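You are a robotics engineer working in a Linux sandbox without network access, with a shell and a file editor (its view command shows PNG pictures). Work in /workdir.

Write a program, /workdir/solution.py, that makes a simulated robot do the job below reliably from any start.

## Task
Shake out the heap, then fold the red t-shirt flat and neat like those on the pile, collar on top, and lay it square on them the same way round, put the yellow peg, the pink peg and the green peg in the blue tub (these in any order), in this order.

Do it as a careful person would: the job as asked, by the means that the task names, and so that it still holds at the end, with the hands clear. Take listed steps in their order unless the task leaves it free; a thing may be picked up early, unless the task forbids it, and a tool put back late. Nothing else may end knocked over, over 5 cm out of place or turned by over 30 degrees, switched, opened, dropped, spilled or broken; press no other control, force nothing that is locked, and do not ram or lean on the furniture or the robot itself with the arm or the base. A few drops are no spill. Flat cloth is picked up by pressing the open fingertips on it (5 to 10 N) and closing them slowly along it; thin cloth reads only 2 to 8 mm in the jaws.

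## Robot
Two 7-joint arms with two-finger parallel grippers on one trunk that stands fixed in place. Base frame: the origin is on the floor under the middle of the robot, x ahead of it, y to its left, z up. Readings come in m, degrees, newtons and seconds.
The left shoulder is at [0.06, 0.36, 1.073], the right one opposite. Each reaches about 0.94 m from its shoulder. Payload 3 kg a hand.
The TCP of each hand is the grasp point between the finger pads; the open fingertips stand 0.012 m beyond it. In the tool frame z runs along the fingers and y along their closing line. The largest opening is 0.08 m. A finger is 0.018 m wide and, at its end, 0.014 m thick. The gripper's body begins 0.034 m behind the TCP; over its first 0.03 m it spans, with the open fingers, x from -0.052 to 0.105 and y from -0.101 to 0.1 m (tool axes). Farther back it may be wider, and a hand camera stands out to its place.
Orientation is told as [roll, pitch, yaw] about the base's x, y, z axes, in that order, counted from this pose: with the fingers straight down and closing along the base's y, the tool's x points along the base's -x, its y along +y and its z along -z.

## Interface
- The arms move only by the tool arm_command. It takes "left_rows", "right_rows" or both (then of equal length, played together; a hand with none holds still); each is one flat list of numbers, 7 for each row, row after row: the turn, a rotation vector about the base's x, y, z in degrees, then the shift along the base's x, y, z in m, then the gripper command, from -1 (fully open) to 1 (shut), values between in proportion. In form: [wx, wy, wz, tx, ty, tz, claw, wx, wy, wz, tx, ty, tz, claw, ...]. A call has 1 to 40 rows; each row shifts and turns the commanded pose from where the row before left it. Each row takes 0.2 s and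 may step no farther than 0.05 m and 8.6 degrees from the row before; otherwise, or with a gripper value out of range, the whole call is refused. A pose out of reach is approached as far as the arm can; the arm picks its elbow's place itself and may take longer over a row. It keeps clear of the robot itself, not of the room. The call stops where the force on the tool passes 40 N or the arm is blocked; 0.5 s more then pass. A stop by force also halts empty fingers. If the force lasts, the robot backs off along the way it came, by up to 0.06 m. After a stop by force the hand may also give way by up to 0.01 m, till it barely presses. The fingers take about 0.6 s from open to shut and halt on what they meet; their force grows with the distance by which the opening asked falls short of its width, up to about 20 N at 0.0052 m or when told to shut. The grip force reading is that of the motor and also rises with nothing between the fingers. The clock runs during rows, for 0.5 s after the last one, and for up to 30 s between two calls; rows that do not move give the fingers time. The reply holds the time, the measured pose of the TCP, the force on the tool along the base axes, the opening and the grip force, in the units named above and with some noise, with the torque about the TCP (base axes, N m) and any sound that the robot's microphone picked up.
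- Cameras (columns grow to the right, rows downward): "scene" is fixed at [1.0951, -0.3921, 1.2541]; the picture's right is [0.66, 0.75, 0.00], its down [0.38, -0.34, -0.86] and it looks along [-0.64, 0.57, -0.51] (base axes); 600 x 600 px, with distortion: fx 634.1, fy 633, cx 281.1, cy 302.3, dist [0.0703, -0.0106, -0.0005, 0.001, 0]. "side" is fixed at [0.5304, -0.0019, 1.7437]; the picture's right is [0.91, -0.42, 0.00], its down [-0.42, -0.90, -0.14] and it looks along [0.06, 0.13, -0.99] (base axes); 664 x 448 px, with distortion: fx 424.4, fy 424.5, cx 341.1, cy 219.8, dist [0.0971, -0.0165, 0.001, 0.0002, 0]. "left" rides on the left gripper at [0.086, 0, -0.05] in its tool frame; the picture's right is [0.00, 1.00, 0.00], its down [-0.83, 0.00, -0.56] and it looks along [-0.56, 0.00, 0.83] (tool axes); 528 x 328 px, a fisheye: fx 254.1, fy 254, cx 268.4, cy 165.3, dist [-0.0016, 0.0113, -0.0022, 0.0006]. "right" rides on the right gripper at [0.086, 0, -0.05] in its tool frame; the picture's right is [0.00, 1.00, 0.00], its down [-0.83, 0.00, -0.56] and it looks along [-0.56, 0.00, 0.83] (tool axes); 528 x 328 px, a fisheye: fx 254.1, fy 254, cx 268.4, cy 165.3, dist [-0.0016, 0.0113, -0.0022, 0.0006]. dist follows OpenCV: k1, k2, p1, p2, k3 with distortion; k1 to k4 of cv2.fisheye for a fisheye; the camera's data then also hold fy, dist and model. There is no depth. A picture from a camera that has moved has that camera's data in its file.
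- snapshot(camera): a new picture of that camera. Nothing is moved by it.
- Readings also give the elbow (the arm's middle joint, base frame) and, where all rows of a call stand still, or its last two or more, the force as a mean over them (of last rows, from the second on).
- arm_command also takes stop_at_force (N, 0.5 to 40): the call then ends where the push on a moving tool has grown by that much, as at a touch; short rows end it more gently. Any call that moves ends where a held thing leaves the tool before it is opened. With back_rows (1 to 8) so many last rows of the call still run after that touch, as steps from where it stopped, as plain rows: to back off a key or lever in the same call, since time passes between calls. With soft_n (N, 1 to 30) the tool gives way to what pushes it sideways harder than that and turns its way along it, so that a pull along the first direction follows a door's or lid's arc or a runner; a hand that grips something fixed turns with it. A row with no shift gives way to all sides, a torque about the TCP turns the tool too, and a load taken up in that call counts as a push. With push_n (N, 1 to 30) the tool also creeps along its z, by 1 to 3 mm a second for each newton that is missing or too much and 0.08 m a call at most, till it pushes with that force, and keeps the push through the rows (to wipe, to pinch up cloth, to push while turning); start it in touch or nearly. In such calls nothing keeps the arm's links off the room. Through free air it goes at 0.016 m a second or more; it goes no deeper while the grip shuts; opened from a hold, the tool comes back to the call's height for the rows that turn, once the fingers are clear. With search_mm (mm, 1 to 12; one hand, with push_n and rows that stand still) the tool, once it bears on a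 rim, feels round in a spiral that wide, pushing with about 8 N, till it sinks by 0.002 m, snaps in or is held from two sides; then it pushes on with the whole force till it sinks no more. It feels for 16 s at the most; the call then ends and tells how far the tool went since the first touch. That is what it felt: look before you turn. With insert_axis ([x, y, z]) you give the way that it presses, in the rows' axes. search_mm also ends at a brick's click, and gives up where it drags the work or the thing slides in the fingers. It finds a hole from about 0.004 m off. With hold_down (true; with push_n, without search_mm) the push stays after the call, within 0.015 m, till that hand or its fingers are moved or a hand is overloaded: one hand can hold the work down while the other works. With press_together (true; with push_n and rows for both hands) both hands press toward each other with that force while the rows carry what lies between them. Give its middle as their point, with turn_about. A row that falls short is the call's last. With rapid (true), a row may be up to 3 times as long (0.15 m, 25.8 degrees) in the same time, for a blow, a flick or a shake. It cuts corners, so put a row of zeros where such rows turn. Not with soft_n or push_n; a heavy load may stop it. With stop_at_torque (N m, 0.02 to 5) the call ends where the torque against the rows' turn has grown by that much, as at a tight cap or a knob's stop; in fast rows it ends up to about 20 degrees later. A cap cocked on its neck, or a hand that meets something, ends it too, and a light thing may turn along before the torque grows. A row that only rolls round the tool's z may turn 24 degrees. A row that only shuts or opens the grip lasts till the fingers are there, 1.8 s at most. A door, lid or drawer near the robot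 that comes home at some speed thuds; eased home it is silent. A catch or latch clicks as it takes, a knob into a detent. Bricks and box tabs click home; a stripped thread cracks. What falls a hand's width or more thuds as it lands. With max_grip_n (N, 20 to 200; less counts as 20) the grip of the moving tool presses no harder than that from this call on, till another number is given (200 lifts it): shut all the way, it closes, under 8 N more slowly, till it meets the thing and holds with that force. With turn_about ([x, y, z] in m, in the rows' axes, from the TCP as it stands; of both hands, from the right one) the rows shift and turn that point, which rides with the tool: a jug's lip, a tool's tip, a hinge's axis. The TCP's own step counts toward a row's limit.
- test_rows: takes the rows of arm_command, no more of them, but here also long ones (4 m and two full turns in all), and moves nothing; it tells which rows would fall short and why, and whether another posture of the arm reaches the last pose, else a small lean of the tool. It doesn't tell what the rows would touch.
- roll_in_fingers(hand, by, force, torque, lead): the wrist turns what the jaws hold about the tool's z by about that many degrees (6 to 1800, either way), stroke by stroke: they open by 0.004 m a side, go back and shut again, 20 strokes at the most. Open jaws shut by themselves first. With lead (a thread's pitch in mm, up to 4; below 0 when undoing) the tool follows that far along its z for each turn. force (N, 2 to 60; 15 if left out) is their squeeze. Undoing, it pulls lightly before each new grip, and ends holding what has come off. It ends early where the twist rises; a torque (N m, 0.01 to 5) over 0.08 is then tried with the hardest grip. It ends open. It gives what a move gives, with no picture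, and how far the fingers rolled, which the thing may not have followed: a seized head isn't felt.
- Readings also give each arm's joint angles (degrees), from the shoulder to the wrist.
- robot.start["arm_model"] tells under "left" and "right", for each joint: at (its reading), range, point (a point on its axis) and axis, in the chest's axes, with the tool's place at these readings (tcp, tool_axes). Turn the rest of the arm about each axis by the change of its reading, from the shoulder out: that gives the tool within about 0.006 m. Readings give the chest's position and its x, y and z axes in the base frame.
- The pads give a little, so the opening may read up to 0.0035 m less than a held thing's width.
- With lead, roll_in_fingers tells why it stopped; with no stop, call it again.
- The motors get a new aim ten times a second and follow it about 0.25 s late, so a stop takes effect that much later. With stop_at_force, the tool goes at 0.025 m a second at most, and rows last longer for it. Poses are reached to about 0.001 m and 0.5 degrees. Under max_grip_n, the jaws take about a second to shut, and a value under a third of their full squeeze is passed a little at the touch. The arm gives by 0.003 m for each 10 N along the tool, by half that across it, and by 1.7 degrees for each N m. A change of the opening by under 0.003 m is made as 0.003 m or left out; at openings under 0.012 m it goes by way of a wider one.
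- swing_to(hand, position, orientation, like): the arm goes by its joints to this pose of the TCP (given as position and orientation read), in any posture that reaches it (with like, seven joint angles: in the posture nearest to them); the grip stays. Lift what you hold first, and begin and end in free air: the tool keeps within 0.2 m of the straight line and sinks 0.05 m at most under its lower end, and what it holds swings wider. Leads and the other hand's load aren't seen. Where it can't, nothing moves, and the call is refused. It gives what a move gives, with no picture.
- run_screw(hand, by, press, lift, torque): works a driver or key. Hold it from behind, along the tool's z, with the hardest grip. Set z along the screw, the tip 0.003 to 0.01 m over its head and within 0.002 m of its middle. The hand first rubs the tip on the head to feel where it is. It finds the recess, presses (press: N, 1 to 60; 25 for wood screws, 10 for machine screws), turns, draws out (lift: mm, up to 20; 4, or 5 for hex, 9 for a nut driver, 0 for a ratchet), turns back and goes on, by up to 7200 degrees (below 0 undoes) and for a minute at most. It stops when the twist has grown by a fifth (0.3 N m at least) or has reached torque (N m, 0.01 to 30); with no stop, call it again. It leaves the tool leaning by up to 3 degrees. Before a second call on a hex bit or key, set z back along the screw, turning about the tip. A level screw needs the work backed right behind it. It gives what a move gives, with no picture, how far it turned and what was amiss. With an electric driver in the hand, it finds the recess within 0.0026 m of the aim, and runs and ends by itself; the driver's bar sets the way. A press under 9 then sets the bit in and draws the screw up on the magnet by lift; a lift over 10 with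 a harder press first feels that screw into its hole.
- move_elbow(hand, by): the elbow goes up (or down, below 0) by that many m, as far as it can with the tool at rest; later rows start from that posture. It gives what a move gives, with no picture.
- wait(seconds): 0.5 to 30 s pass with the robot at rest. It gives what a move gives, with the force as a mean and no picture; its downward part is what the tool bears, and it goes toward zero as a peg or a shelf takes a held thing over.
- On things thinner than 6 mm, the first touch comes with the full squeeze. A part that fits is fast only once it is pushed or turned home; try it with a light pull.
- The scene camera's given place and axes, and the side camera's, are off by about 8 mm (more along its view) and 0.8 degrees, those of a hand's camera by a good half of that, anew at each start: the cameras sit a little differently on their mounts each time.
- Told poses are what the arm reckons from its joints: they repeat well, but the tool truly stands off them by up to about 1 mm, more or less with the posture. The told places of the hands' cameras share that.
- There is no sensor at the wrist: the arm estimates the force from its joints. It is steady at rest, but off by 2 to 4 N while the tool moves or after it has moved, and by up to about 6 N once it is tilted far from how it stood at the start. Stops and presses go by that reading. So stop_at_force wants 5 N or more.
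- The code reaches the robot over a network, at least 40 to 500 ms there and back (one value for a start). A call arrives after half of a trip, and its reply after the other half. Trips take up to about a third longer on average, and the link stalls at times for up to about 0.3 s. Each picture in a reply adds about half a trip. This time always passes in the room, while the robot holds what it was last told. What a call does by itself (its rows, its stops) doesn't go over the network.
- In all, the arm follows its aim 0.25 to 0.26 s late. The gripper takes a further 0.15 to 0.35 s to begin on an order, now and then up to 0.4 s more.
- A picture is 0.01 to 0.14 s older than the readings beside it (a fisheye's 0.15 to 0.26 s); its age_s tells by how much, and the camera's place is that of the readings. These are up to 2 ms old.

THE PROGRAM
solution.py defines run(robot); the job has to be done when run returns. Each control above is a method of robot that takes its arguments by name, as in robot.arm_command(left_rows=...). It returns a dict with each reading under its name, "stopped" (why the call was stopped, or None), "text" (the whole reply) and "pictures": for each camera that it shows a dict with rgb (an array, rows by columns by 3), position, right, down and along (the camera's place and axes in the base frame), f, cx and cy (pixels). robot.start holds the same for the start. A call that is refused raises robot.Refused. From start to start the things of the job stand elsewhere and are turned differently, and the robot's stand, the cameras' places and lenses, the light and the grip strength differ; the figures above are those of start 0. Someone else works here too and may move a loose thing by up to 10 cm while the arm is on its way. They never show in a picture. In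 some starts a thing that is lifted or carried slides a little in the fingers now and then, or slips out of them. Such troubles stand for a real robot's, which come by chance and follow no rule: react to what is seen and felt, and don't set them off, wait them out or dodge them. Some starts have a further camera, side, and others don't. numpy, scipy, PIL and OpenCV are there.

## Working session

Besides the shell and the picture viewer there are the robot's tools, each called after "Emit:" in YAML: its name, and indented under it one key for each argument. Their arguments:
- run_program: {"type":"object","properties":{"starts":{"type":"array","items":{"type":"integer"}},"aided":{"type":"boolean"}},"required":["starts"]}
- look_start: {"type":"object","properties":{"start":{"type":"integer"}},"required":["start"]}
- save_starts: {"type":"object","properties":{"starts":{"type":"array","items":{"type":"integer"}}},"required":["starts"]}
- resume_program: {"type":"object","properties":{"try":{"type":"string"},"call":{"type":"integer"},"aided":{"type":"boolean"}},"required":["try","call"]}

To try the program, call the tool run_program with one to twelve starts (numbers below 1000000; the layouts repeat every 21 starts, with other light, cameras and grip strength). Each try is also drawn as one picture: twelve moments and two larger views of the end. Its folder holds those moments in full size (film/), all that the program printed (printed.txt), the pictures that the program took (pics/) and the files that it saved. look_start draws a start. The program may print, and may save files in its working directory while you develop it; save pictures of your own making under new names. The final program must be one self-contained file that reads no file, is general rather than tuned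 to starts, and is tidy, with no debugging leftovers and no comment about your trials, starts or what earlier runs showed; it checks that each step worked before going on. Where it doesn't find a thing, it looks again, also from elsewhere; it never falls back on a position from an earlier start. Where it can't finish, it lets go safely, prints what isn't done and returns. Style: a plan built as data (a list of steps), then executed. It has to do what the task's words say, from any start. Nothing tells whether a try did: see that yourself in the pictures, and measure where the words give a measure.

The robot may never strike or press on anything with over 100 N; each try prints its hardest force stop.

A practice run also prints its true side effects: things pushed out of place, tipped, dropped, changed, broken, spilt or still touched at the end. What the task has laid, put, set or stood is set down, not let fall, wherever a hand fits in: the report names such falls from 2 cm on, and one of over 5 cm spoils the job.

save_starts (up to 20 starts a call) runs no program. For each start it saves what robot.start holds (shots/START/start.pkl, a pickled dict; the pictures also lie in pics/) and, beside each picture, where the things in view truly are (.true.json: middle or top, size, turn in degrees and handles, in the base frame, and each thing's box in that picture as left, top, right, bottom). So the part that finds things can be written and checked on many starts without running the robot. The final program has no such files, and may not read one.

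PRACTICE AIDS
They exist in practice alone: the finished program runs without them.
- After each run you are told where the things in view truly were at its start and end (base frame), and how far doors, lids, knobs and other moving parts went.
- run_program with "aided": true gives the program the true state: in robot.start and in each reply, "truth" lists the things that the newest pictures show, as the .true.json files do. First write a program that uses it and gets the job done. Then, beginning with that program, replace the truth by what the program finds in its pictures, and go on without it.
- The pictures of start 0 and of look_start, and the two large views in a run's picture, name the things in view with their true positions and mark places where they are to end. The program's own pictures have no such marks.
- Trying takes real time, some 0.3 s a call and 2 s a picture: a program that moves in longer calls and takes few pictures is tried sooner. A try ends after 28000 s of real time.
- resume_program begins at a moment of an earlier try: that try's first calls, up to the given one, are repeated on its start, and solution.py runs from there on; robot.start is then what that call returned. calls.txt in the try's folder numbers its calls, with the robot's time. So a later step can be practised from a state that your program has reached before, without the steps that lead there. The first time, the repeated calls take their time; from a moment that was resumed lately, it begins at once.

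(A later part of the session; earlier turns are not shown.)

```bash
cd /workdir && ls && wc -l src/*.py dev/*.py && cat src/a_head.py src/b_arms.py
```

```text
__pycache__
dev
mk.sh
old
pics
runs
shots
solution.py
src
start0
    66 src/a_head.py
   160 src/b_arms.py
   194 src/c_view.py
    84 src/d_pattern.py
   134 src/e_station.py
   133 src/h_pegs.py
    42 dev/devlog.py
    11 dev/e1.py
    36 dev/e10.py
    35 dev/e11.py
    17 dev/e12.py
    15 dev/e13.py
    14 dev/e14.py
    23 dev/e15.py
    14 dev/e16.py
    22 dev/e17.py
    14 dev/e18.py
    28 dev/e19.py
    17 dev/e2.py
    19 dev/e20.py
    23 dev/e3.py
    26 dev/e4.py
    25 dev/e5.py
   134 dev/e6.py
    29 dev/e7.py
    28 dev/e8.py
    20 dev/e9.py
    11 dev/f1.py
    24 dev/fake.py
    13 dev/fake2.py
    20 dev/fold.py
   109 dev/job6.py
    24 dev/kin.py
    27 dev/lib.py
   107 dev/lib0.py
    14 dev/mont.py
    14 dev/pile.py
    51 dev/pile2.py
    12 dev/strip.py
    10 dev/t_bask.py
     9 dev/t_edge.py
     9 dev/t_fit.py
    15 dev/t_lay.py
    12 dev/t_lie.py
    15 dev/t_peg.py
    12 dev/t_pile.py
    54 dev/three.py
    16 dev/two.py
  1941 total
"""Shake out a t-shirt, fold it, lay it on the pile, and put three pegs in a tub.

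All places are in the table's frame: the base frame turned about z, so that x
runs from the near edge into the table and y along that edge to the left.
A pose is [x, y, z, yaw, lean_x, lean_y] in m and degrees: yaw is the heading in
which the hand's camera faces, and the fingers lean from straight down towards
(lean_x, lean_y).
"""
import itertools

import cv2
import numpy as np
from scipy import ndimage, optimize
from scipy.spatial.transform import Rotation

HANDS = ("left", "right")
OTHER = {"left": "right", "right": "left"}
SIDE = {"left": 1, "right": -1}
FINGERS_DOWN = np.diag([-1.0, 1.0, -1.0])
FULL_GAP = 0.08
TIP = 0.012                      # the fingertips stand this far beyond the TCP


class Trouble(Exception):
    """A step did not work out."""


# ------------------------------------------------------------------ geometry

def heading(v):
    return float(np.degrees(np.arctan2(v[1], v[0])))


def towards(angle):
    return np.array([np.cos(np.radians(angle)), np.sin(np.radians(angle))])


def unit(v):
    return np.asarray(v, float) / max(np.linalg.norm(v), 1e-9)


def wrap(angle, about=0.0, period=360.0):
    return (angle - about + period / 2) % period - period / 2 + about


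def turn(angle):
    c, s = towards(angle)
    return np.array([[c, -s, 0.0], [s, c, 0.0], [0.0, 0.0, 1.0]])


def pose(xy, z, yaw, lean=(0.0, 0.0)):
    return np.array([xy[0], xy[1], z, yaw, lean[0], lean[1]], float)


def shifted(p, dx=0.0, dy=0.0, dz=0.0):
    return p + np.array([dx, dy, dz, 0.0, 0.0, 0.0])


def at_height(p, z):
    return shifted(p, dz=z - p[2])


def tool_axes(p):
    lean = Rotation.from_rotvec([p[5], -p[4], 0.0], degrees=True).as_matrix()
    return lean @ turn(p[3]) @ FINGERS_DOWN


# ---------------------------------------------------------------------- arms

UPPER_ARM, FOREARM, WRIST_TO_TCP, WRIST_OFFSET = 0.3266, 0.3928, 0.207, 0.088
FOREARM_KINK = np.radians(12.1)
ARM_RADIUS, ARM_MARGIN = 0.065, 0.035
STRETCH = 0.708                  # shoulder to wrist, a little short of straight
YAW_RANGE = (-95.0, 185.0)       # of the right hand against its arm; the left is mirrored
# Balls (x, y, z, radius in tool axes) that cover the hand, and the corners of its underside.
HAND_BALLS = np.array([[0, y, -0.07, 0.04] for y in (-0.07, 0, 0.07)]
                      + [[0.086, 0, -0.06, 0.03], [-0.035, 0, -0.06, 0.025], [0, 0, -0.01, 0.025]]
                      + [[0, 0, z, 0.06] for z in (-0.14, -0.2, -0.25)])
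UNDERSIDE = np.array([[x, y, -0.034] for x in (-0.03, 0.03) for y in (-0.1, -0.05, 0.05, 0.1)]
                     + [[x, y, -0.034] for x in (-0.052, 0.105) for y in (-0.025, 0.025)])


class Arms:
    """Both arms: what they can reach, and moves along lists of poses."""

    def __init__(self, robot):
        self.robot = robot
        self.last = robot.start
        self.frame = 0.0
        self.gap = {h: FULL_GAP if self.last[h + "_finger_gap"] > 0.02 else 0.0 for h in HANDS}

    # -- model

    def shoulder(self, hand):
        return turn(-self.frame) @ np.array([0.06, 0.36 * SIDE[hand], 1.073])

    def bearing(self, hand, xy):
        return heading(np.asarray(xy)[:2] - self.shoulder(hand)[:2])

    def limb(self, hand, p):
        """Elbow and wrist at this pose, with the elbow up, and the reach to spare."""
        shoulder, z = self.shoulder(hand), tool_axes(p)[:, 2]
        flange = p[:3] - WRIST_TO_TCP * z
        forearm = flange - shoulder
        for _ in range(3):
            wrist = flange - WRIST_OFFSET * unit(forearm - z * (forearm @ z))
            span = wrist - shoulder
            length = min(np.linalg.norm(span), UPPER_ARM + FOREARM - 1e-3)
            out = np.append(unit(span[:2]), 0.0)
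            rise = np.arctan2(span[2], np.hypot(*span[:2])) + np.arccos(np.clip(
                (UPPER_ARM ** 2 + length ** 2 - FOREARM ** 2) / (2 * UPPER_ARM * length), -1, 1))
            elbow = shoulder + UPPER_ARM * (out * np.cos(rise) + [0, 0, np.sin(rise)])
            slope = np.arctan2((wrist - elbow)[2], (wrist - elbow) @ out) - FOREARM_KINK
            forearm = out * np.cos(slope) + [0, 0, np.sin(slope)]
            if forearm @ z > 0.95:
                break
        return elbow, wrist, STRETCH - np.linalg.norm(span)

    def reaches(self, hand, p):
        twist = -SIDE[hand] * (p[3] - self.bearing(hand, p))
        return YAW_RANGE[0] - 0.1 <= twist <= YAW_RANGE[1] + 0.1 and self.limb(hand, p)[2] >= 0

    def balls(self, hand, p):
        """Balls that cover the hand and, in the last six, the forearm."""
        elbow, wrist, _ = self.limb(hand, p)
        arm = [[*(wrist + (elbow - wrist) * t), ARM_RADIUS] for t in np.linspace(0, 1, 6)]
        centres = p[:3] + HAND_BALLS[:, :3] @ tool_axes(p).T
        return np.vstack([np.column_stack([centres, HAND_BALLS[:, 3]]), arm])

    def room_between(self, poses):
        """How much nearer the arms could come before the robot holds them apart."""
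        a, b = (self.balls(h, poses[h]) for h in HANDS)
        a[-6:, 3] += ARM_MARGIN
        b[-6:, 3] += ARM_MARGIN
        return (np.linalg.norm(a[:, None, :3] - b[:, :3], axis=2) - a[:, None, 3] - b[:, 3]).min()

    def leaning(self, hand, xy, z, yaw, least=0.0, besides=(0.0, 0.0), out=None):
        """The pose that reaches this place with the least lean outward (or to the heading out)."""
        out = towards(self.bearing(hand, xy) if out is None else out)
        for lean in np.arange(least, 71.0, 2.5):
            p = pose(xy, z, yaw, out * lean + besides)
            if self.limb(hand, p)[2] >= 0:
                break
        return p

    def unwound(self, hand, xy, yaw):
        """The same heading, counted from the middle of the wrist's range."""
        return wrap(yaw, self.bearing(hand, xy) - SIDE[hand] * np.mean(YAW_RANGE))

    def yaw_within_range(self, hand, xy, yaw):
        bearing = self.bearing(hand, xy)
        return bearing - SIDE[hand] * np.clip(-SIDE[hand] * (self.unwound(hand, xy, yaw) - bearing), *YAW_RANGE)

    # -- readings

    def pose(self, hand):
        back = turn(-self.frame)
        xyz = back @ self.last[hand + "_position"]
        tilt = back @ Rotation.from_euler("xyz", self.last[hand + "_orientation"], degrees=True).as_matrix()
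        z = -tilt[:, 2]
        lean = unit(z[:2]) * np.degrees(np.arccos(np.clip(-z[2], -1, 1)))
        upright = Rotation.from_rotvec([-lean[1], lean[0], 0.0], degrees=True).as_matrix() @ tilt
        return pose(xyz, xyz[2], self.unwound(hand, xyz, heading(upright[:, 0])), lean)

    def opening(self, hand):
        return self.last[hand + "_finger_gap"]

    # -- moves

    def _send(self, rows, **options):
        self.last = self.robot.arm_command(
            **{h + "_rows": [float(x) for x in np.ravel(r)] for h, r in rows.items()}, **options)
        return self.last["stopped"]

    def move(self, ways, speed=0.22, gaps=None, rest=0, **options):
        """Move the hands together through their lists of poses (speed in m/s).

        gaps gives the openings to take on the way. Returns whether a touch that was
        asked for ended the move; any other stop, or falling short, is a Trouble.
        """
        ways = {h: [self.pose(h), *np.atleast_2d(w)] for h, w in ways.items()}
        legs = len(next(iter(ways.values()))) - 1
        speeds = np.broadcast_to(speed, legs)
        most_turn = 24.0 if options.get("rapid") else 8.0
        paths = {h: [w[0]] for h, w in ways.items()}
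        for i in range(legs):
            steps = [w[i + 1] - w[i] for w in ways.values()]
            count = max(1, *(int(np.ceil(max(np.linalg.norm(s[:3]) / (speeds[i] * 0.2),
                                             (abs(s[3]) + np.hypot(s[4], s[5])) / most_turn) - 1e-6))
                             for s in steps))
            for h, w in ways.items():
                paths[h] += [w[i] + (w[i + 1] - w[i]) * (k + 1) / count for k in range(count)]
        self.gap.update(gaps or {})
        rows, forth = {}, turn(self.frame)
        for h, path in paths.items():
            path += [path[-1]] * rest
            rows[h] = [[*forth @ Rotation.from_matrix(tool_axes(b) @ tool_axes(a).T).as_rotvec(degrees=True),
                        *forth @ (b[:3] - a[:3]), 1 - 2 * self.gap[h] / FULL_GAP]
                       for a, b in zip(path, path[1:])]
        for first in range(0, len(next(iter(rows.values()))), 40):
            stopped = self._send({h: r[first:first + 40] for h, r in rows.items()}, **options)
            if stopped and "as much as was asked" in stopped:
                return True
            if stopped:
                raise Trouble(stopped)
        for h, w in ways.items():
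            if "push_n" not in options and np.linalg.norm(self.pose(h)[:3] - w[-1][:3]) > 0.02:
                raise Trouble(f"the {h} hand fell short of {w[-1].round(3)} at {self.pose(h).round(3)}")
        return False

    def feel(self, hand, p, speed=0.012):
        """Go gently towards a pose till something is touched; returns how much of the way is left."""
        self.move({hand: p}, speed=speed, stop_at_force=6)
        return np.linalg.norm(self.pose(hand)[:3] - p[:3])

    def jaws(self, gaps, wait_rows=0, **options):
        """Set the openings with the hands at rest, after wait_rows rows as they are."""
        rows = {h: [[0] * 6 + [1 - 2 * g / FULL_GAP] for g in [self.gap[h]] * wait_rows + [gap]]
                for h, gap in gaps.items()}
        self.gap.update(gaps)
        return self._send(rows, **options)

    def shake(self, hands, strokes=3, depth=0.11):
        self.move({h: [shifted(self.pose(h), dz=dz) for dz in (-depth, 0.0) * strokes] for h in hands},
                  speed=0.7, rest=2, rapid=True)
```

```bash
cd /workdir && cat src/c_view.py src/d_pattern.py
```

```text
# -------------------------------------------------------------------- vision

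CELL = 0.002
MAP_X = np.arange(0.30, 1.20, CELL)
MAP_Y = np.arange(-0.80, 0.80, CELL)
MAP_XY = np.stack(np.meshgrid(MAP_X, MAP_Y, indexing="ij"), axis=-1)
# Colours as (hue from, hue to, least strength) in the plane of log(R/G), log(B/G),
# counted from the table's own colour.
COLOURS = {"red": (-23, 11, 0.30), "pink": (12, 55, 0.35), "yellow": (-100, -58, 0.45),
           "green": (-165, -112, 0.18), "blue": (100, 160, 0.35)}


def cell_of(xy):
    """Column and row of a place in a map."""
    return ((np.asarray(xy)[..., :2] - (MAP_X[0], MAP_Y[0])) / CELL)[..., ::-1]


def place_of(cell):
    return np.asarray(cell)[..., ::-1] * CELL + (MAP_X[0], MAP_Y[0])


def sample(grid, xy):
    cell = cell_of(xy)
    return ndimage.map_coordinates(grid.astype(np.float32, copy=False), [cell[..., 1], cell[..., 0]],
                                   order=1, mode="nearest")


def disc(radius):
    size = 2 * int(round(radius / CELL)) + 1
    return cv2.getStructuringElement(cv2.MORPH_ELLIPSE, (size, size))


def opened(mask, radius):
    return cv2.morphologyEx(mask.astype(np.uint8), cv2.MORPH_OPEN, disc(radius)) > 0


def grown(mask, radius):
    return cv2.dilate(mask.astype(np.uint8), disc(radius)) > 0


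def largest(mask):
    labels, count = ndimage.label(mask)
    return labels == np.bincount(labels[mask]).argmax() if count else mask


def area(mask):
    return mask.sum() * CELL ** 2


def pieces(mask):
    labels, count = ndimage.label(mask)
    return [labels == k + 1 for k in range(count)]


def middle(mask):
    return MAP_XY[mask].mean(axis=0)


def outline(mask):
    contours, _ = cv2.findContours(mask.astype(np.uint8), cv2.RETR_EXTERNAL, cv2.CHAIN_APPROX_NONE)
    return place_of(max(contours, key=len)[:, 0])


def rectangle(mask, near):
    """Middle, heading (within 45 degrees of near) and size of the least rectangle round a mask."""
    centre, size, angle = cv2.minAreaRect(outline(mask).astype(np.float32) * 1000)
    if abs(wrap(angle - near, period=180)) > 45:
        size, angle = size[::-1], angle + 90
    return np.array(centre) / 1000, wrap(angle, near, 180), np.array(size) / 1000


def long_axis(mask):
    return heading(np.linalg.eigh(np.cov(MAP_XY[mask].T))[1][:, 1])


def rim_points(centre, angle, size):
    """Points all round a rectangle."""
    t = np.linspace(-0.5, 0.5, 9)
    own = np.array([p for k in t for p in ((k, -0.5), (k, 0.5), (-0.5, k), (0.5, k))]) * size
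    return centre + own @ turn(angle)[:2, :2].T


class View:
    """One picture, with its camera in the table's frame and its pixels sorted by colour."""

    def __init__(self, picture, frame, hidden_by=()):
        back = turn(-frame)
        self.picture = picture
        self.position = back @ picture["position"]
        self.axes = back @ np.column_stack([picture[k] for k in ("right", "down", "along")])
        self.fisheye = picture.get("model") == "fisheye"
        self.rgb = cv2.GaussianBlur(picture["rgb"].astype(np.float32), (0, 0), 0.7)
        log = np.log(self.rgb + 8)
        chroma = log[..., [0, 2]] - log[..., [1]]
        self.clear = self._clear_pixels(hidden_by)
        greyish = self.clear & (np.abs(chroma - (-0.05, -0.04)).max(axis=2) < 0.1) & (self.rgb[..., 1] > 60)
        greenest = greyish & (chroma[..., 0] <= np.percentile(chroma[greyish, 0], 50)) if greyish.any() else greyish
        self.chroma = chroma - (np.median(chroma[greenest], axis=0) if greenest.any() else 0.0)
        self.hue = np.degrees(np.arctan2(self.chroma[..., 1], self.chroma[..., 0]))
        self.strength = np.linalg.norm(self.chroma, axis=2)

    def _clear_pixels(self, balls):
        """The pixels that show neither a hand camera's own fingers nor the other arm."""
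        rows, columns = self.rgb.shape[:2]
        clear = np.ones((rows, columns), np.uint8)
        if self.fisheye:
            v, u = np.mgrid[:rows, :columns]
            across = (u - self.picture["cx"]) / self.picture["f"]
            down = (v - self.picture["cy"]) / self.picture["f"]
            clear[(np.hypot(across, down) > 1.05) | (down > 0.52) | ((down > 0.21) & (np.abs(across) > 0.33))] = 0
        for *centre, radius in balls:
            ray = np.array(centre) - self.position
            if ray @ self.axes[:, 2] > 0.02 and np.linalg.norm(ray) > radius * 1.2:
                a = unit(np.cross(ray, (0.1, 0.2, 1.0)))
                b = unit(np.cross(ray, a))
                rim = [centre + 1.15 * radius * (a * np.cos(t) + b * np.sin(t)) for t in np.arange(0, 6.28, 0.4)]
                cv2.fillConvexPoly(clear, np.clip(self.pixel(rim), -5000, 5000).astype(np.int32), 0)
        return clear > 0

    def pixel(self, points):
        x, y, z = np.moveaxis((np.asarray(points) - self.position) @ self.axes, -1, 0)
        k = self.picture.get("dist", np.zeros(5))
        if self.fisheye:
            r = np.hypot(x, y) + 1e-9
            t = np.arctan2(r, z)
            scale = t * np.polyval([k[3], k[2], k[1], k[0], 1.0], np.minimum(t, 1.5) ** 2) / r
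        else:
            z = np.maximum(z, 1e-3)
            r2 = np.minimum((x * x + y * y) / (z * z), 2.0)
            scale = (1 + k[0] * r2 + k[1] * r2 * r2) / z
        return np.stack([self.picture["cx"] + self.picture["f"] * x * scale,
                         self.picture["cy"] + self.picture.get("fy", self.picture["f"]) * y * scale], axis=-1)

    def colour(self, name):
        low, high, least = COLOURS[name]
        return (self.hue > low) & (self.hue < high) & (self.strength > least) & self.clear

    def redness(self, low, high):
        """The pixels that are redder than the table by so much: pale things, too, stand out by this."""
        red = cv2.GaussianBlur(self.chroma[..., 0], (0, 0), 1.5)
        return (red > low) & (red < high) & self.clear

    def from_above(self, z, *images):
        """The images as maps of the level z."""
        uv = self.pixel(np.dstack([MAP_XY, np.full(MAP_XY.shape[:2], z)])).astype(np.float32)
        maps = [cv2.remap(image.astype(np.float32), uv, None, cv2.INTER_LINEAR) for image in images]
        return [m > 0.5 if image.dtype == bool else m for m, image in zip(maps, images)]


def common_part(views, z, pixels):
    """The map of what some view shows as pixels(view) at the level z, and no view shows otherwise."""
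    some, denied = np.zeros((2, *MAP_XY.shape[:2]), bool)
    for view in views:
        shown, clear = view.from_above(z, pixels(view), view.clear)
        some |= shown
        denied |= clear & ~shown
    return some & ~denied


def footprint(views, low, high, pixels):
    """The map of a thing with upright sides between two levels."""
    return common_part(views, low, pixels) & common_part(views, high, pixels)


def near_edge(views, z):
    """Heading and distance of the straight line that has the table beyond it and none before it."""
    off, on = (sum(view.from_above(z, view.redness(*limits))[0].astype(np.float32) for view in views)
               for limits in ((0.05, 9.0), (-0.05, 0.05)))
    distances, along = np.arange(0.3, 0.8, CELL), np.arange(-0.6, 0.6, 0.01)

    def best(angle):
        xy = distances[:, None, None] * towards(angle) + along[:, None] * towards(angle + 90)
        before, beyond = (sample(np.pad(grid[1:-1, 1:-1], 1), xy) for grid in (off, on))
        score = sum((np.roll(before, k, axis=0) * np.roll(beyond, -k, axis=0)).sum(axis=1) for k in (1, 2, 3, 5))
        return score[5:-5].max(), angle, distances[5 + score[5:-5].argmax()]

    rough = max(best(angle) for angle in range(-60, 61, 2))[1]
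    score, angle, distance = max(best(rough + more) for more in np.arange(-1.5, 1.6, 0.25))
    if score < 60:
        raise Trouble("the table's edge is not to be seen")
    return angle, distance


def shirt_pixels(view):
    """The red cloth with its print."""
    red = ndimage.binary_opening(view.colour("red"))
    warm = (view.hue > -100) & (view.hue < 0) & (view.strength > 0.6) & view.clear
    return ndimage.binary_fill_holes(ndimage.binary_propagation(red, mask=red | warm))


def shirt_map(views, z):
    return largest(opened(common_part(views, z, shirt_pixels), 0.004))


# ------------------------------------------------------------ shirt's pattern

LENGTH, HALF_WIDTH = 0.42, 0.156
# The corners of one half of the flat shirt: (down from the collar, out from the middle).
CORNERS = {"neck": (0.0, 0.05), "shoulder": (0.043, 0.145), "cuff": (0.111, 0.251), "cuff end": (0.189, 0.203),
           "armpit": (0.184, 0.163), "hem": (LENGTH, HALF_WIDTH)}


def pattern_outline(step=0.012):
    """Points round the flat shirt, and the outward normal at each."""
    half = np.array([(0.016, 0.025), *CORNERS.values()])
    corners = np.vstack([half, half[::-1] * (1, -1)])
    points, normals = [], []
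    for a, b in zip(corners, np.roll(corners, -1, axis=0)):
        count = max(2, int(round(np.linalg.norm(b - a) / step)))
        points += [a + (b - a) * (k + 0.5) / count for k in range(count)]
        normals += [unit((a[1] - b[1], b[0] - a[0]))] * count
    return np.array(points), np.array(normals)


PATTERN, PATTERN_NORMALS = pattern_outline()


def signed_distance(mask):
    inside, outside = (cv2.distanceTransform(m.astype(np.uint8), cv2.DIST_L2, 5) for m in (mask, ~mask))
    return (outside - inside) * CELL


class Lie:
    """The flat pattern laid over a map of the cloth so that most of their outlines agree."""

    def __init__(self, mask):
        self.distance = signed_distance(mask)
        self.pose = max((self._refine(start) for start in self._guesses(mask)), key=lambda p: self._agreement(p).sum())
        self.agrees = self._agreement(self.pose) > 0.5
        self.down = self.pose[2]

    @staticmethod
    def _guesses(mask, count=6, bin_size=0.012):
        """The poses for which most pairs of outline points vote."""
        edge = outline(mask)[::2]
        along = np.roll(edge, -2, axis=0) - np.roll(edge, 2, axis=0)
        facing = np.degrees(np.arctan2(along[:, 1], along[:, 0]))
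        facing += 90 if sample(mask, edge + 0.005 * towards(facing + 90).T).mean() < 0.5 else -90
        own = np.degrees(np.arctan2(PATTERN_NORMALS[:, 1], PATTERN_NORMALS[:, 0]))
        found = []
        for angle in range(0, 360, 4):
            i, k = np.nonzero(np.abs(wrap(facing[:, None] - own - angle)) < 14)
            origins = edge[i] - PATTERN[k] @ turn(angle)[:2, :2].T
            cells = np.round(origins / (bin_size / 2)).astype(int)
            low = cells.min(axis=0)
            votes = np.zeros(np.ptp(cells, axis=0) + 1, np.float32)
            np.add.at(votes, tuple((cells - low).T), 1)
            votes = cv2.blur(votes, (3, 3))
            best = np.array(np.unravel_index(votes.argmax(), votes.shape))
            found.append((votes.max(), *(best + low) * bin_size / 2, angle))
        guesses = []
        for _, x, y, angle in sorted(found, reverse=True):
            if all(abs(wrap(angle - g[2])) > 10 for g in guesses):
                guesses.append(np.array([x, y, angle]))
        return guesses[:count]

    def _agreement(self, pose_, tolerance=0.008):
        rotation = turn(pose_[2])[:2, :2]
        points, normals = pose_[:2] + PATTERN @ rotation.T, PATTERN_NORMALS @ rotation.T
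        inner, outer = (sample(self.distance, points + s * 0.005 * normals) for s in (-1, 1))
        return np.exp(-((inner + outer) / 2 / tolerance) ** 2) * np.clip((outer - inner) / 0.008, 0, 1)

    def _refine(self, start):
        steps = np.vstack([np.zeros(3), np.diag([0.008, 0.008, 3.0])])
        return optimize.minimize(lambda p: -self._agreement(p).sum(), start, method="Nelder-Mead",
                                 options={"initial_simplex": start + steps, "maxfev": 120}).x

    def place(self, down, out):
        return self.pose[:2] + turn(self.pose[2])[:2, :2] @ (down, out)

    def corner(self, name, side):
        return self.place(CORNERS[name][0], CORNERS[name][1] * side)

    def shows(self, name, side, within=0.06):
        """The share of the outline round this corner that lies as in the pattern."""
        near = np.linalg.norm(PATTERN - np.multiply(CORNERS[name], (1, side)), axis=1) < within
        return self.agrees[near].mean()
```

```bash
cd /workdir && cat src/e_station.py src/h_pegs.py
```

```text
# ------------------------------------------------------------------- station

USUAL_TABLE_TOP = 0.74           # good enough to look by, until the top has been felt
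BASKET_HEIGHT, TUB_HEIGHT, PILE_HEIGHT, STACK_HEIGHT = 0.09, 0.05, 0.042, 0.075
TUB_SIZE, PILE_SIZE = np.array([0.14, 0.12]), np.array([0.229, 0.189])


class Station:
    """The robot at its table: what it has seen there, and how it keeps clear of it."""

    def __init__(self, robot):
        self.robot, self.arms = robot, Arms(robot)
        self.top = USUAL_TABLE_TOP
        self.edge = None
        self.lane = None             # right and left bound of the free stretch round the heap
        self.things = {}             # name: (map, height)
        self.heights = np.zeros(MAP_XY.shape[:2], np.float32)
        self.views = []

    @property
    def mid(self):
        return float(np.mean(self.lane))

    # -- looking

    def view(self, camera):
        picture = self.robot.snapshot(camera=camera)["pictures"][camera]
        in_the_way = [self.arms.balls(h, self.arms.pose(h)) for h in HANDS if h != camera]
        return View(picture, self.arms.frame, np.vstack(in_the_way))

    def lookout(self, hand):
        return self.arms.leaning(hand, (self.edge + 0.16, self.mid + 0.2 * SIDE[hand]), self.top + 0.43, -90 * SIDE[hand])

    def aside(self, hand):
        return pose((self.edge + 0.03, self.mid + 0.36 * SIDE[hand]), self.top + 0.38, -60 * SIDE[hand])

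    def look(self, hands=HANDS):
        """Look at the lane from its sides; returns the map of the shirt."""
        self.arms.move({h: self.lookout(h) for h in hands}, speed=0.24, gaps=dict.fromkeys(hands, FULL_GAP), rest=1)
        self.views = [self.view(h) for h in hands]
        mask = shirt_map(self.views, self.top + 0.006)
        dump('look', self, mask)  #dev
        return mask

    def look_over(self, hand, xy, yaw, height=0.36):
        """Look down on a place with one hand."""
        p = self.arms.leaning(hand, np.asarray(xy) - 0.3 * height * towards(yaw), self.top + height, yaw)
        self.arms.move({hand: p}, rest=1)
        self.views = [self.view(hand)]
        dump('over', self)  #dev
        return self.views

    # -- keeping clear

    def chart(self, name, mask, height):
        self.things[name] = mask, height
        self.heights = np.max([grown(m, 0.012) * np.float32(h) for m, h in self.things.values()], axis=0)

    def free(self, xy):
        """Whether these places are on the bare table."""
        return (sample(self.heights, xy) == 0) & (np.asarray(xy)[..., 0] > self.edge + 0.012)

    def clears(self, p):
        under = p[:3] + UNDERSIDE @ tool_axes(p).T
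        return (under[:, 2] > self.top + sample(self.heights, under) + 0.004).all()

    def leaves_room(self, hand, p, room=0.01):
        return self.arms.room_between({hand: p, OTHER[hand]: self.arms.pose(OTHER[hand])}) > room

    def grasp_poses(self, hand, xy, z, axis, slack=0):
        """Poses, best first with their costs, that close across the axis give or take slack degrees."""
        found = []
        tilts = sorted(itertools.product((0, -10, 10, -18, 18, -24, -30), (0, 4, -4, 8, -8, 13, -13)),
                       key=lambda tilt: abs(tilt[0]) / 20 + abs(tilt[1]) / 7)
        for off, flip in itertools.product(range(-slack, slack + 1, 15), (0, 180)):
            yaw = self.arms.unwound(hand, xy, axis + off + flip)
            for pitch, roll in tilts:
                p = pose(xy, z, yaw, towards(yaw) * pitch + towards(yaw + 90) * roll)
                if self.arms.reaches(hand, p) and self.clears(p):
                    found.append((abs(off) / 45 + abs(pitch) / 20 + abs(roll) / 7 + abs(yaw + 60 * SIDE[hand]) / 120, p))
                    break
        return sorted(found, key=lambda f: f[0])

    # -- survey

    def find_table(self):
        arms = self.arms
        arms.frame = 0.0
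        arms.move({h: pose((0.42, 0.22 * SIDE[h]), self.top + 0.46, 0.0) for h in HANDS},
                  gaps=dict.fromkeys(HANDS, FULL_GAP), rest=1)
        self.views = [self.view(h) for h in HANDS]
        dump('first', self)  #dev
        arms.frame, self.edge = near_edge(self.views, self.top)
        heap = shirt_map([View(view.picture, arms.frame) for view in self.views], self.top + 0.02)
        if area(heap) < 0.005:
            heap = shirt_map([self.view("scene")], self.top + 0.03)
        if area(heap) < 0.005:
            raise Trouble("the red t-shirt is not to be seen")
        self.lane = middle(heap)[1] + np.array([-0.3, 0.3])
        note('TABLE', arms.frame, self.edge, self.lane)  #dev

    def find_lane(self):
        """Chart what stands to either side of the shirt; returns the map of the shirt."""
        shirt = self.look()
        on_table = MAP_XY[..., 0] > self.edge + 0.02
        self.things.clear()
        basket = common_part(self.views, self.top, lambda view: view.redness(0.045, 0.25))
        self.chart("basket", grown(opened(basket & on_table, 0.04), 0.008), BASKET_HEIGHT)
        low = common_part(self.views, self.top, lambda view: view.colour("green") | view.colour("blue"))
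        self.chart("low things", opened(low & on_table, 0.01), TUB_HEIGHT)
        taken = MAP_Y[np.any([mask[MAP_X < self.edge + 0.38] for mask, _ in self.things.values()], axis=(0, 1))]
        self.lane = np.array([taken[taken < self.mid].max(initial=self.mid - 0.3),
                              taken[taken > self.mid].min(initial=self.mid + 0.3)])
        note('LANE', self.lane, self.lane[1] - self.lane[0])  #dev
        return shirt

    def feel_top(self, shirt):
        arms = self.arms
        places = MAP_XY[~grown(shirt | (self.heights > 0), 0.11) & (MAP_XY[..., 0] > self.edge + 0.03)]
        xy = places[np.linalg.norm(places - (self.edge, self.mid - 0.1), axis=1).argmin()]
        p = arms.leaning("right", xy, self.top + TIP + 0.025, 90.0)
        arms.move({"right": [shifted(p, dz=0.12), p]}, gaps={"right": 0.02})
        if arms.feel("right", shifted(p, dz=-0.06), speed=0.009) < 0.003:
            raise Trouble("the table's top was not felt")
        self.top = arms.pose("right")[2] - TIP
        note('TOP', self.top)  #dev
        arms.move({"right": shifted(p, dz=0.12)})


def survey(station):
    station.find_table()
    station.feel_top(station.find_lane())


# ---------------------------------------------------------------------- pegs

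# Where each peg goes: how far along the tub from its middle, and how much higher than it lay on the table.
PEGS = {"yellow": (0.02, 0.008), "pink": (-0.02, 0.008), "green": (0.0, 0.024)}
PEG_HEIGHT = 0.018
PEG_GAP = 0.04                   # the jaws' opening on the way down to a peg


def nearest_hand(station, xy):
    return min(HANDS, key=lambda h: np.linalg.norm(xy - station.arms.shoulder(h)[:2]))


def tub_in(station, views):
    """Middle and heading of the tub's long side, or None; charts it."""
    blue = footprint(views, station.top + 0.002, station.top + TUB_HEIGHT,
                     lambda view: ndimage.binary_fill_holes(view.colour("blue")))
    mask = largest(opened(blue, 0.025))
    if not 0.75 < area(mask) / TUB_SIZE.prod() < 1.25:
        return None
    centre, angle, size = rectangle(mask, 0.0)
    note('TUB', centre, angle, size, truth('blue tub', station))  #dev
    station.chart("tub", mask, TUB_HEIGHT)
    return centre, angle if size[0] > size[1] else angle + 90


def peg_in(station, views, colour):
    """The map of this peg, or None."""
    z = station.top + 0.6 * PEG_HEIGHT
    cloth = grown(opened(common_part(views, z, lambda view: shirt_pixels(view) | view.colour("green")), 0.022), 0.025)
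    mask = common_part(views, z, lambda view: view.colour(colour)) & (MAP_XY[..., 0] > station.edge - 0.03)
    found = [m for m in pieces(grown(mask, 0.004)) if 0.0008 < area(m) < 0.006 and cloth[m].mean() < 0.6]
    return max((m for m in found if 0.04 < rectangle(m, 0.0)[2].max() < 0.13), key=area, default=None)


def look_for(station, hand, finder, what, near):
    """Look at a place, then from other sides of it, till the finder gives something."""
    for shift, height in (((0, 0), 0.33), ((0, 0.12), 0.45), ((0, -0.15), 0.45), ((0.1, 0), 0.45)):
        found = finder(station.look_over(hand, near + shift, -90 * SIDE[hand], height))
        if found is not None:
            return found
    raise Trouble(f"the {what} is not to be seen")


def peg_grasp(station, hand, peg, others):
    """The pose that takes a peg across its middle, or as near to that as its neighbours allow."""
    centre, axis, _ = rectangle(peg, long_axis(peg))
    room = signed_distance(others | (station.heights > 0) & ~grown(peg, 0.004))
    options = []
    for along in (0.0, -0.01, 0.01, -0.02, 0.02, -0.028, 0.028):
        xy = centre + along * towards(axis)
        fingers = xy + np.outer((-1, 1), towards(axis + 90)) * (PEG_GAP / 2 + 0.007)
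        crowding = max(0.0, 0.016 - sample(room, fingers).min())
        options += [(cost + 30 * abs(along) + 200 * crowding, p)
                    for cost, p in station.grasp_poses(hand, xy, station.top + TIP + 0.005, axis, slack=15)]
    if not options:
        raise Trouble("no hand fits round the peg")
    return min(options, key=lambda option: option[0])[1]


def pick_peg(station, hand, colour, peg):
    """Take the peg, aiming again from close above it; returns the pose and how far off its middle that is."""
    arms, top = station.arms, station.top
    others = [peg_in(station, station.views, c) for c in PEGS if c != colour]
    crowd = np.any([np.zeros_like(peg), *(m for m in others if m is not None)], axis=0)
    p = peg_grasp(station, hand, peg, crowd)
    for _ in range(3):
        arms.move({hand: at_height(p, top + 0.14)}, rest=1)
        station.views = [station.view(hand)]
        dump('hover', station)  #dev
        peg = peg_in(station, station.views, colour)
        if peg is None:
            raise Trouble("it has gone from where it lay")
        aimed, p = p, peg_grasp(station, hand, peg, crowd)
        if np.linalg.norm(p[:2] - aimed[:2]) < 0.015:
            break
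    arms.move({hand: [at_height(p, top + 0.11), shifted(p, dz=0.025)]}, gaps={hand: PEG_GAP}, speed=0.12)
    if arms.feel(hand, p) > 0.006:
        raise Trouble("the fingers met something on the way down")
    arms.jaws({hand: 0.0})
    if arms.opening(hand) < 0.006:
        raise Trouble("the fingers closed on nothing")
    return p, (p[:2] - rectangle(peg, 0.0)[0]) @ towards(p[3])


def lower_peg(station, hand, grasp, off_middle, tub, spot):
    """Set the held peg down across the tub, so far along it and above its floor as spot says."""
    arms, top, (centre, angle) = station.arms, station.top, tub
    yaw = arms.unwound(hand, centre, wrap(angle + 90, -70 * SIDE[hand], 180))
    p = pose(centre + spot[0] * towards(angle) + off_middle * towards(yaw), grasp[2] + spot[1], yaw,
             turn(yaw - grasp[3])[:2, :2] @ grasp[4:])
    while not station.clears(p):
        p[2] += 0.002
    way = [at_height(grasp, top + 0.09), at_height(p, top + 0.09), at_height(p, top + 0.073)]
    arms.move({hand: way}, speed=0.12)
    if arms.opening(hand) < 0.006:
        raise Trouble("it slipped out of the fingers")
    if arms.feel(hand, p) > 0.028:
        arms.move({hand: [way[1], way[0], shifted(grasp, dz=0.004)]}, speed=0.1)
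        raise Trouble("it met the tub's rim")
    arms.jaws({hand: arms.opening(hand) + 0.009})


def shows_in_tub(station, tub, colour):
    inside = (np.abs((MAP_XY - tub[0]) @ turn(tub[1])[:2, :2]) < TUB_SIZE / 2 - 0.004).all(axis=-1)
    return area(inside & common_part(station.views, station.top + 0.025, lambda view: view.colour(colour))) > 0.0001


def put_peg(station, colour):
    arms = station.arms
    tub = np.array([station.edge + 0.12, station.lane[1] + 0.08]), 0.0
    hand = nearest_hand(station, tub[0])
    arms.move({OTHER[hand]: station.aside(OTHER[hand]), hand: at_height(arms.pose(hand), station.top + 0.33)},
              gaps={hand: FULL_GAP})
    for _ in range(7):
        tub = look_for(station, hand, lambda views: tub_in(station, views), "tub", tub[0] + (0.0, 0.05))
        peg = peg_in(station, station.views, colour)
        if shows_in_tub(station, tub, colour) and (peg is None or np.linalg.norm(middle(peg) - tub[0]) < 0.05):
            return
        if peg is None:
            peg = look_for(station, hand, lambda views: peg_in(station, views, colour), colour + " peg", tub[0] + (0.0, 0.15))
        note('PEG', colour, rectangle(peg, long_axis(peg)), truth(colour + ' peg', station))  #dev
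        if np.linalg.norm(middle(peg) - tub[0]) < 0.045:
            return
        try:
            lower_peg(station, hand, *pick_peg(station, hand, colour, peg), tub, PEGS[colour])
        except Trouble as trouble:
            print(f"The {colour} peg needs another go: {trouble}")
            arms.jaws({hand: min(arms.opening(hand) + 0.012, PEG_GAP)})
        arms.move({hand: at_height(arms.pose(hand), station.top + 0.12)})
        arms.gap[hand] = FULL_GAP
    raise Trouble(f"the {colour} peg is not in the tub")
```

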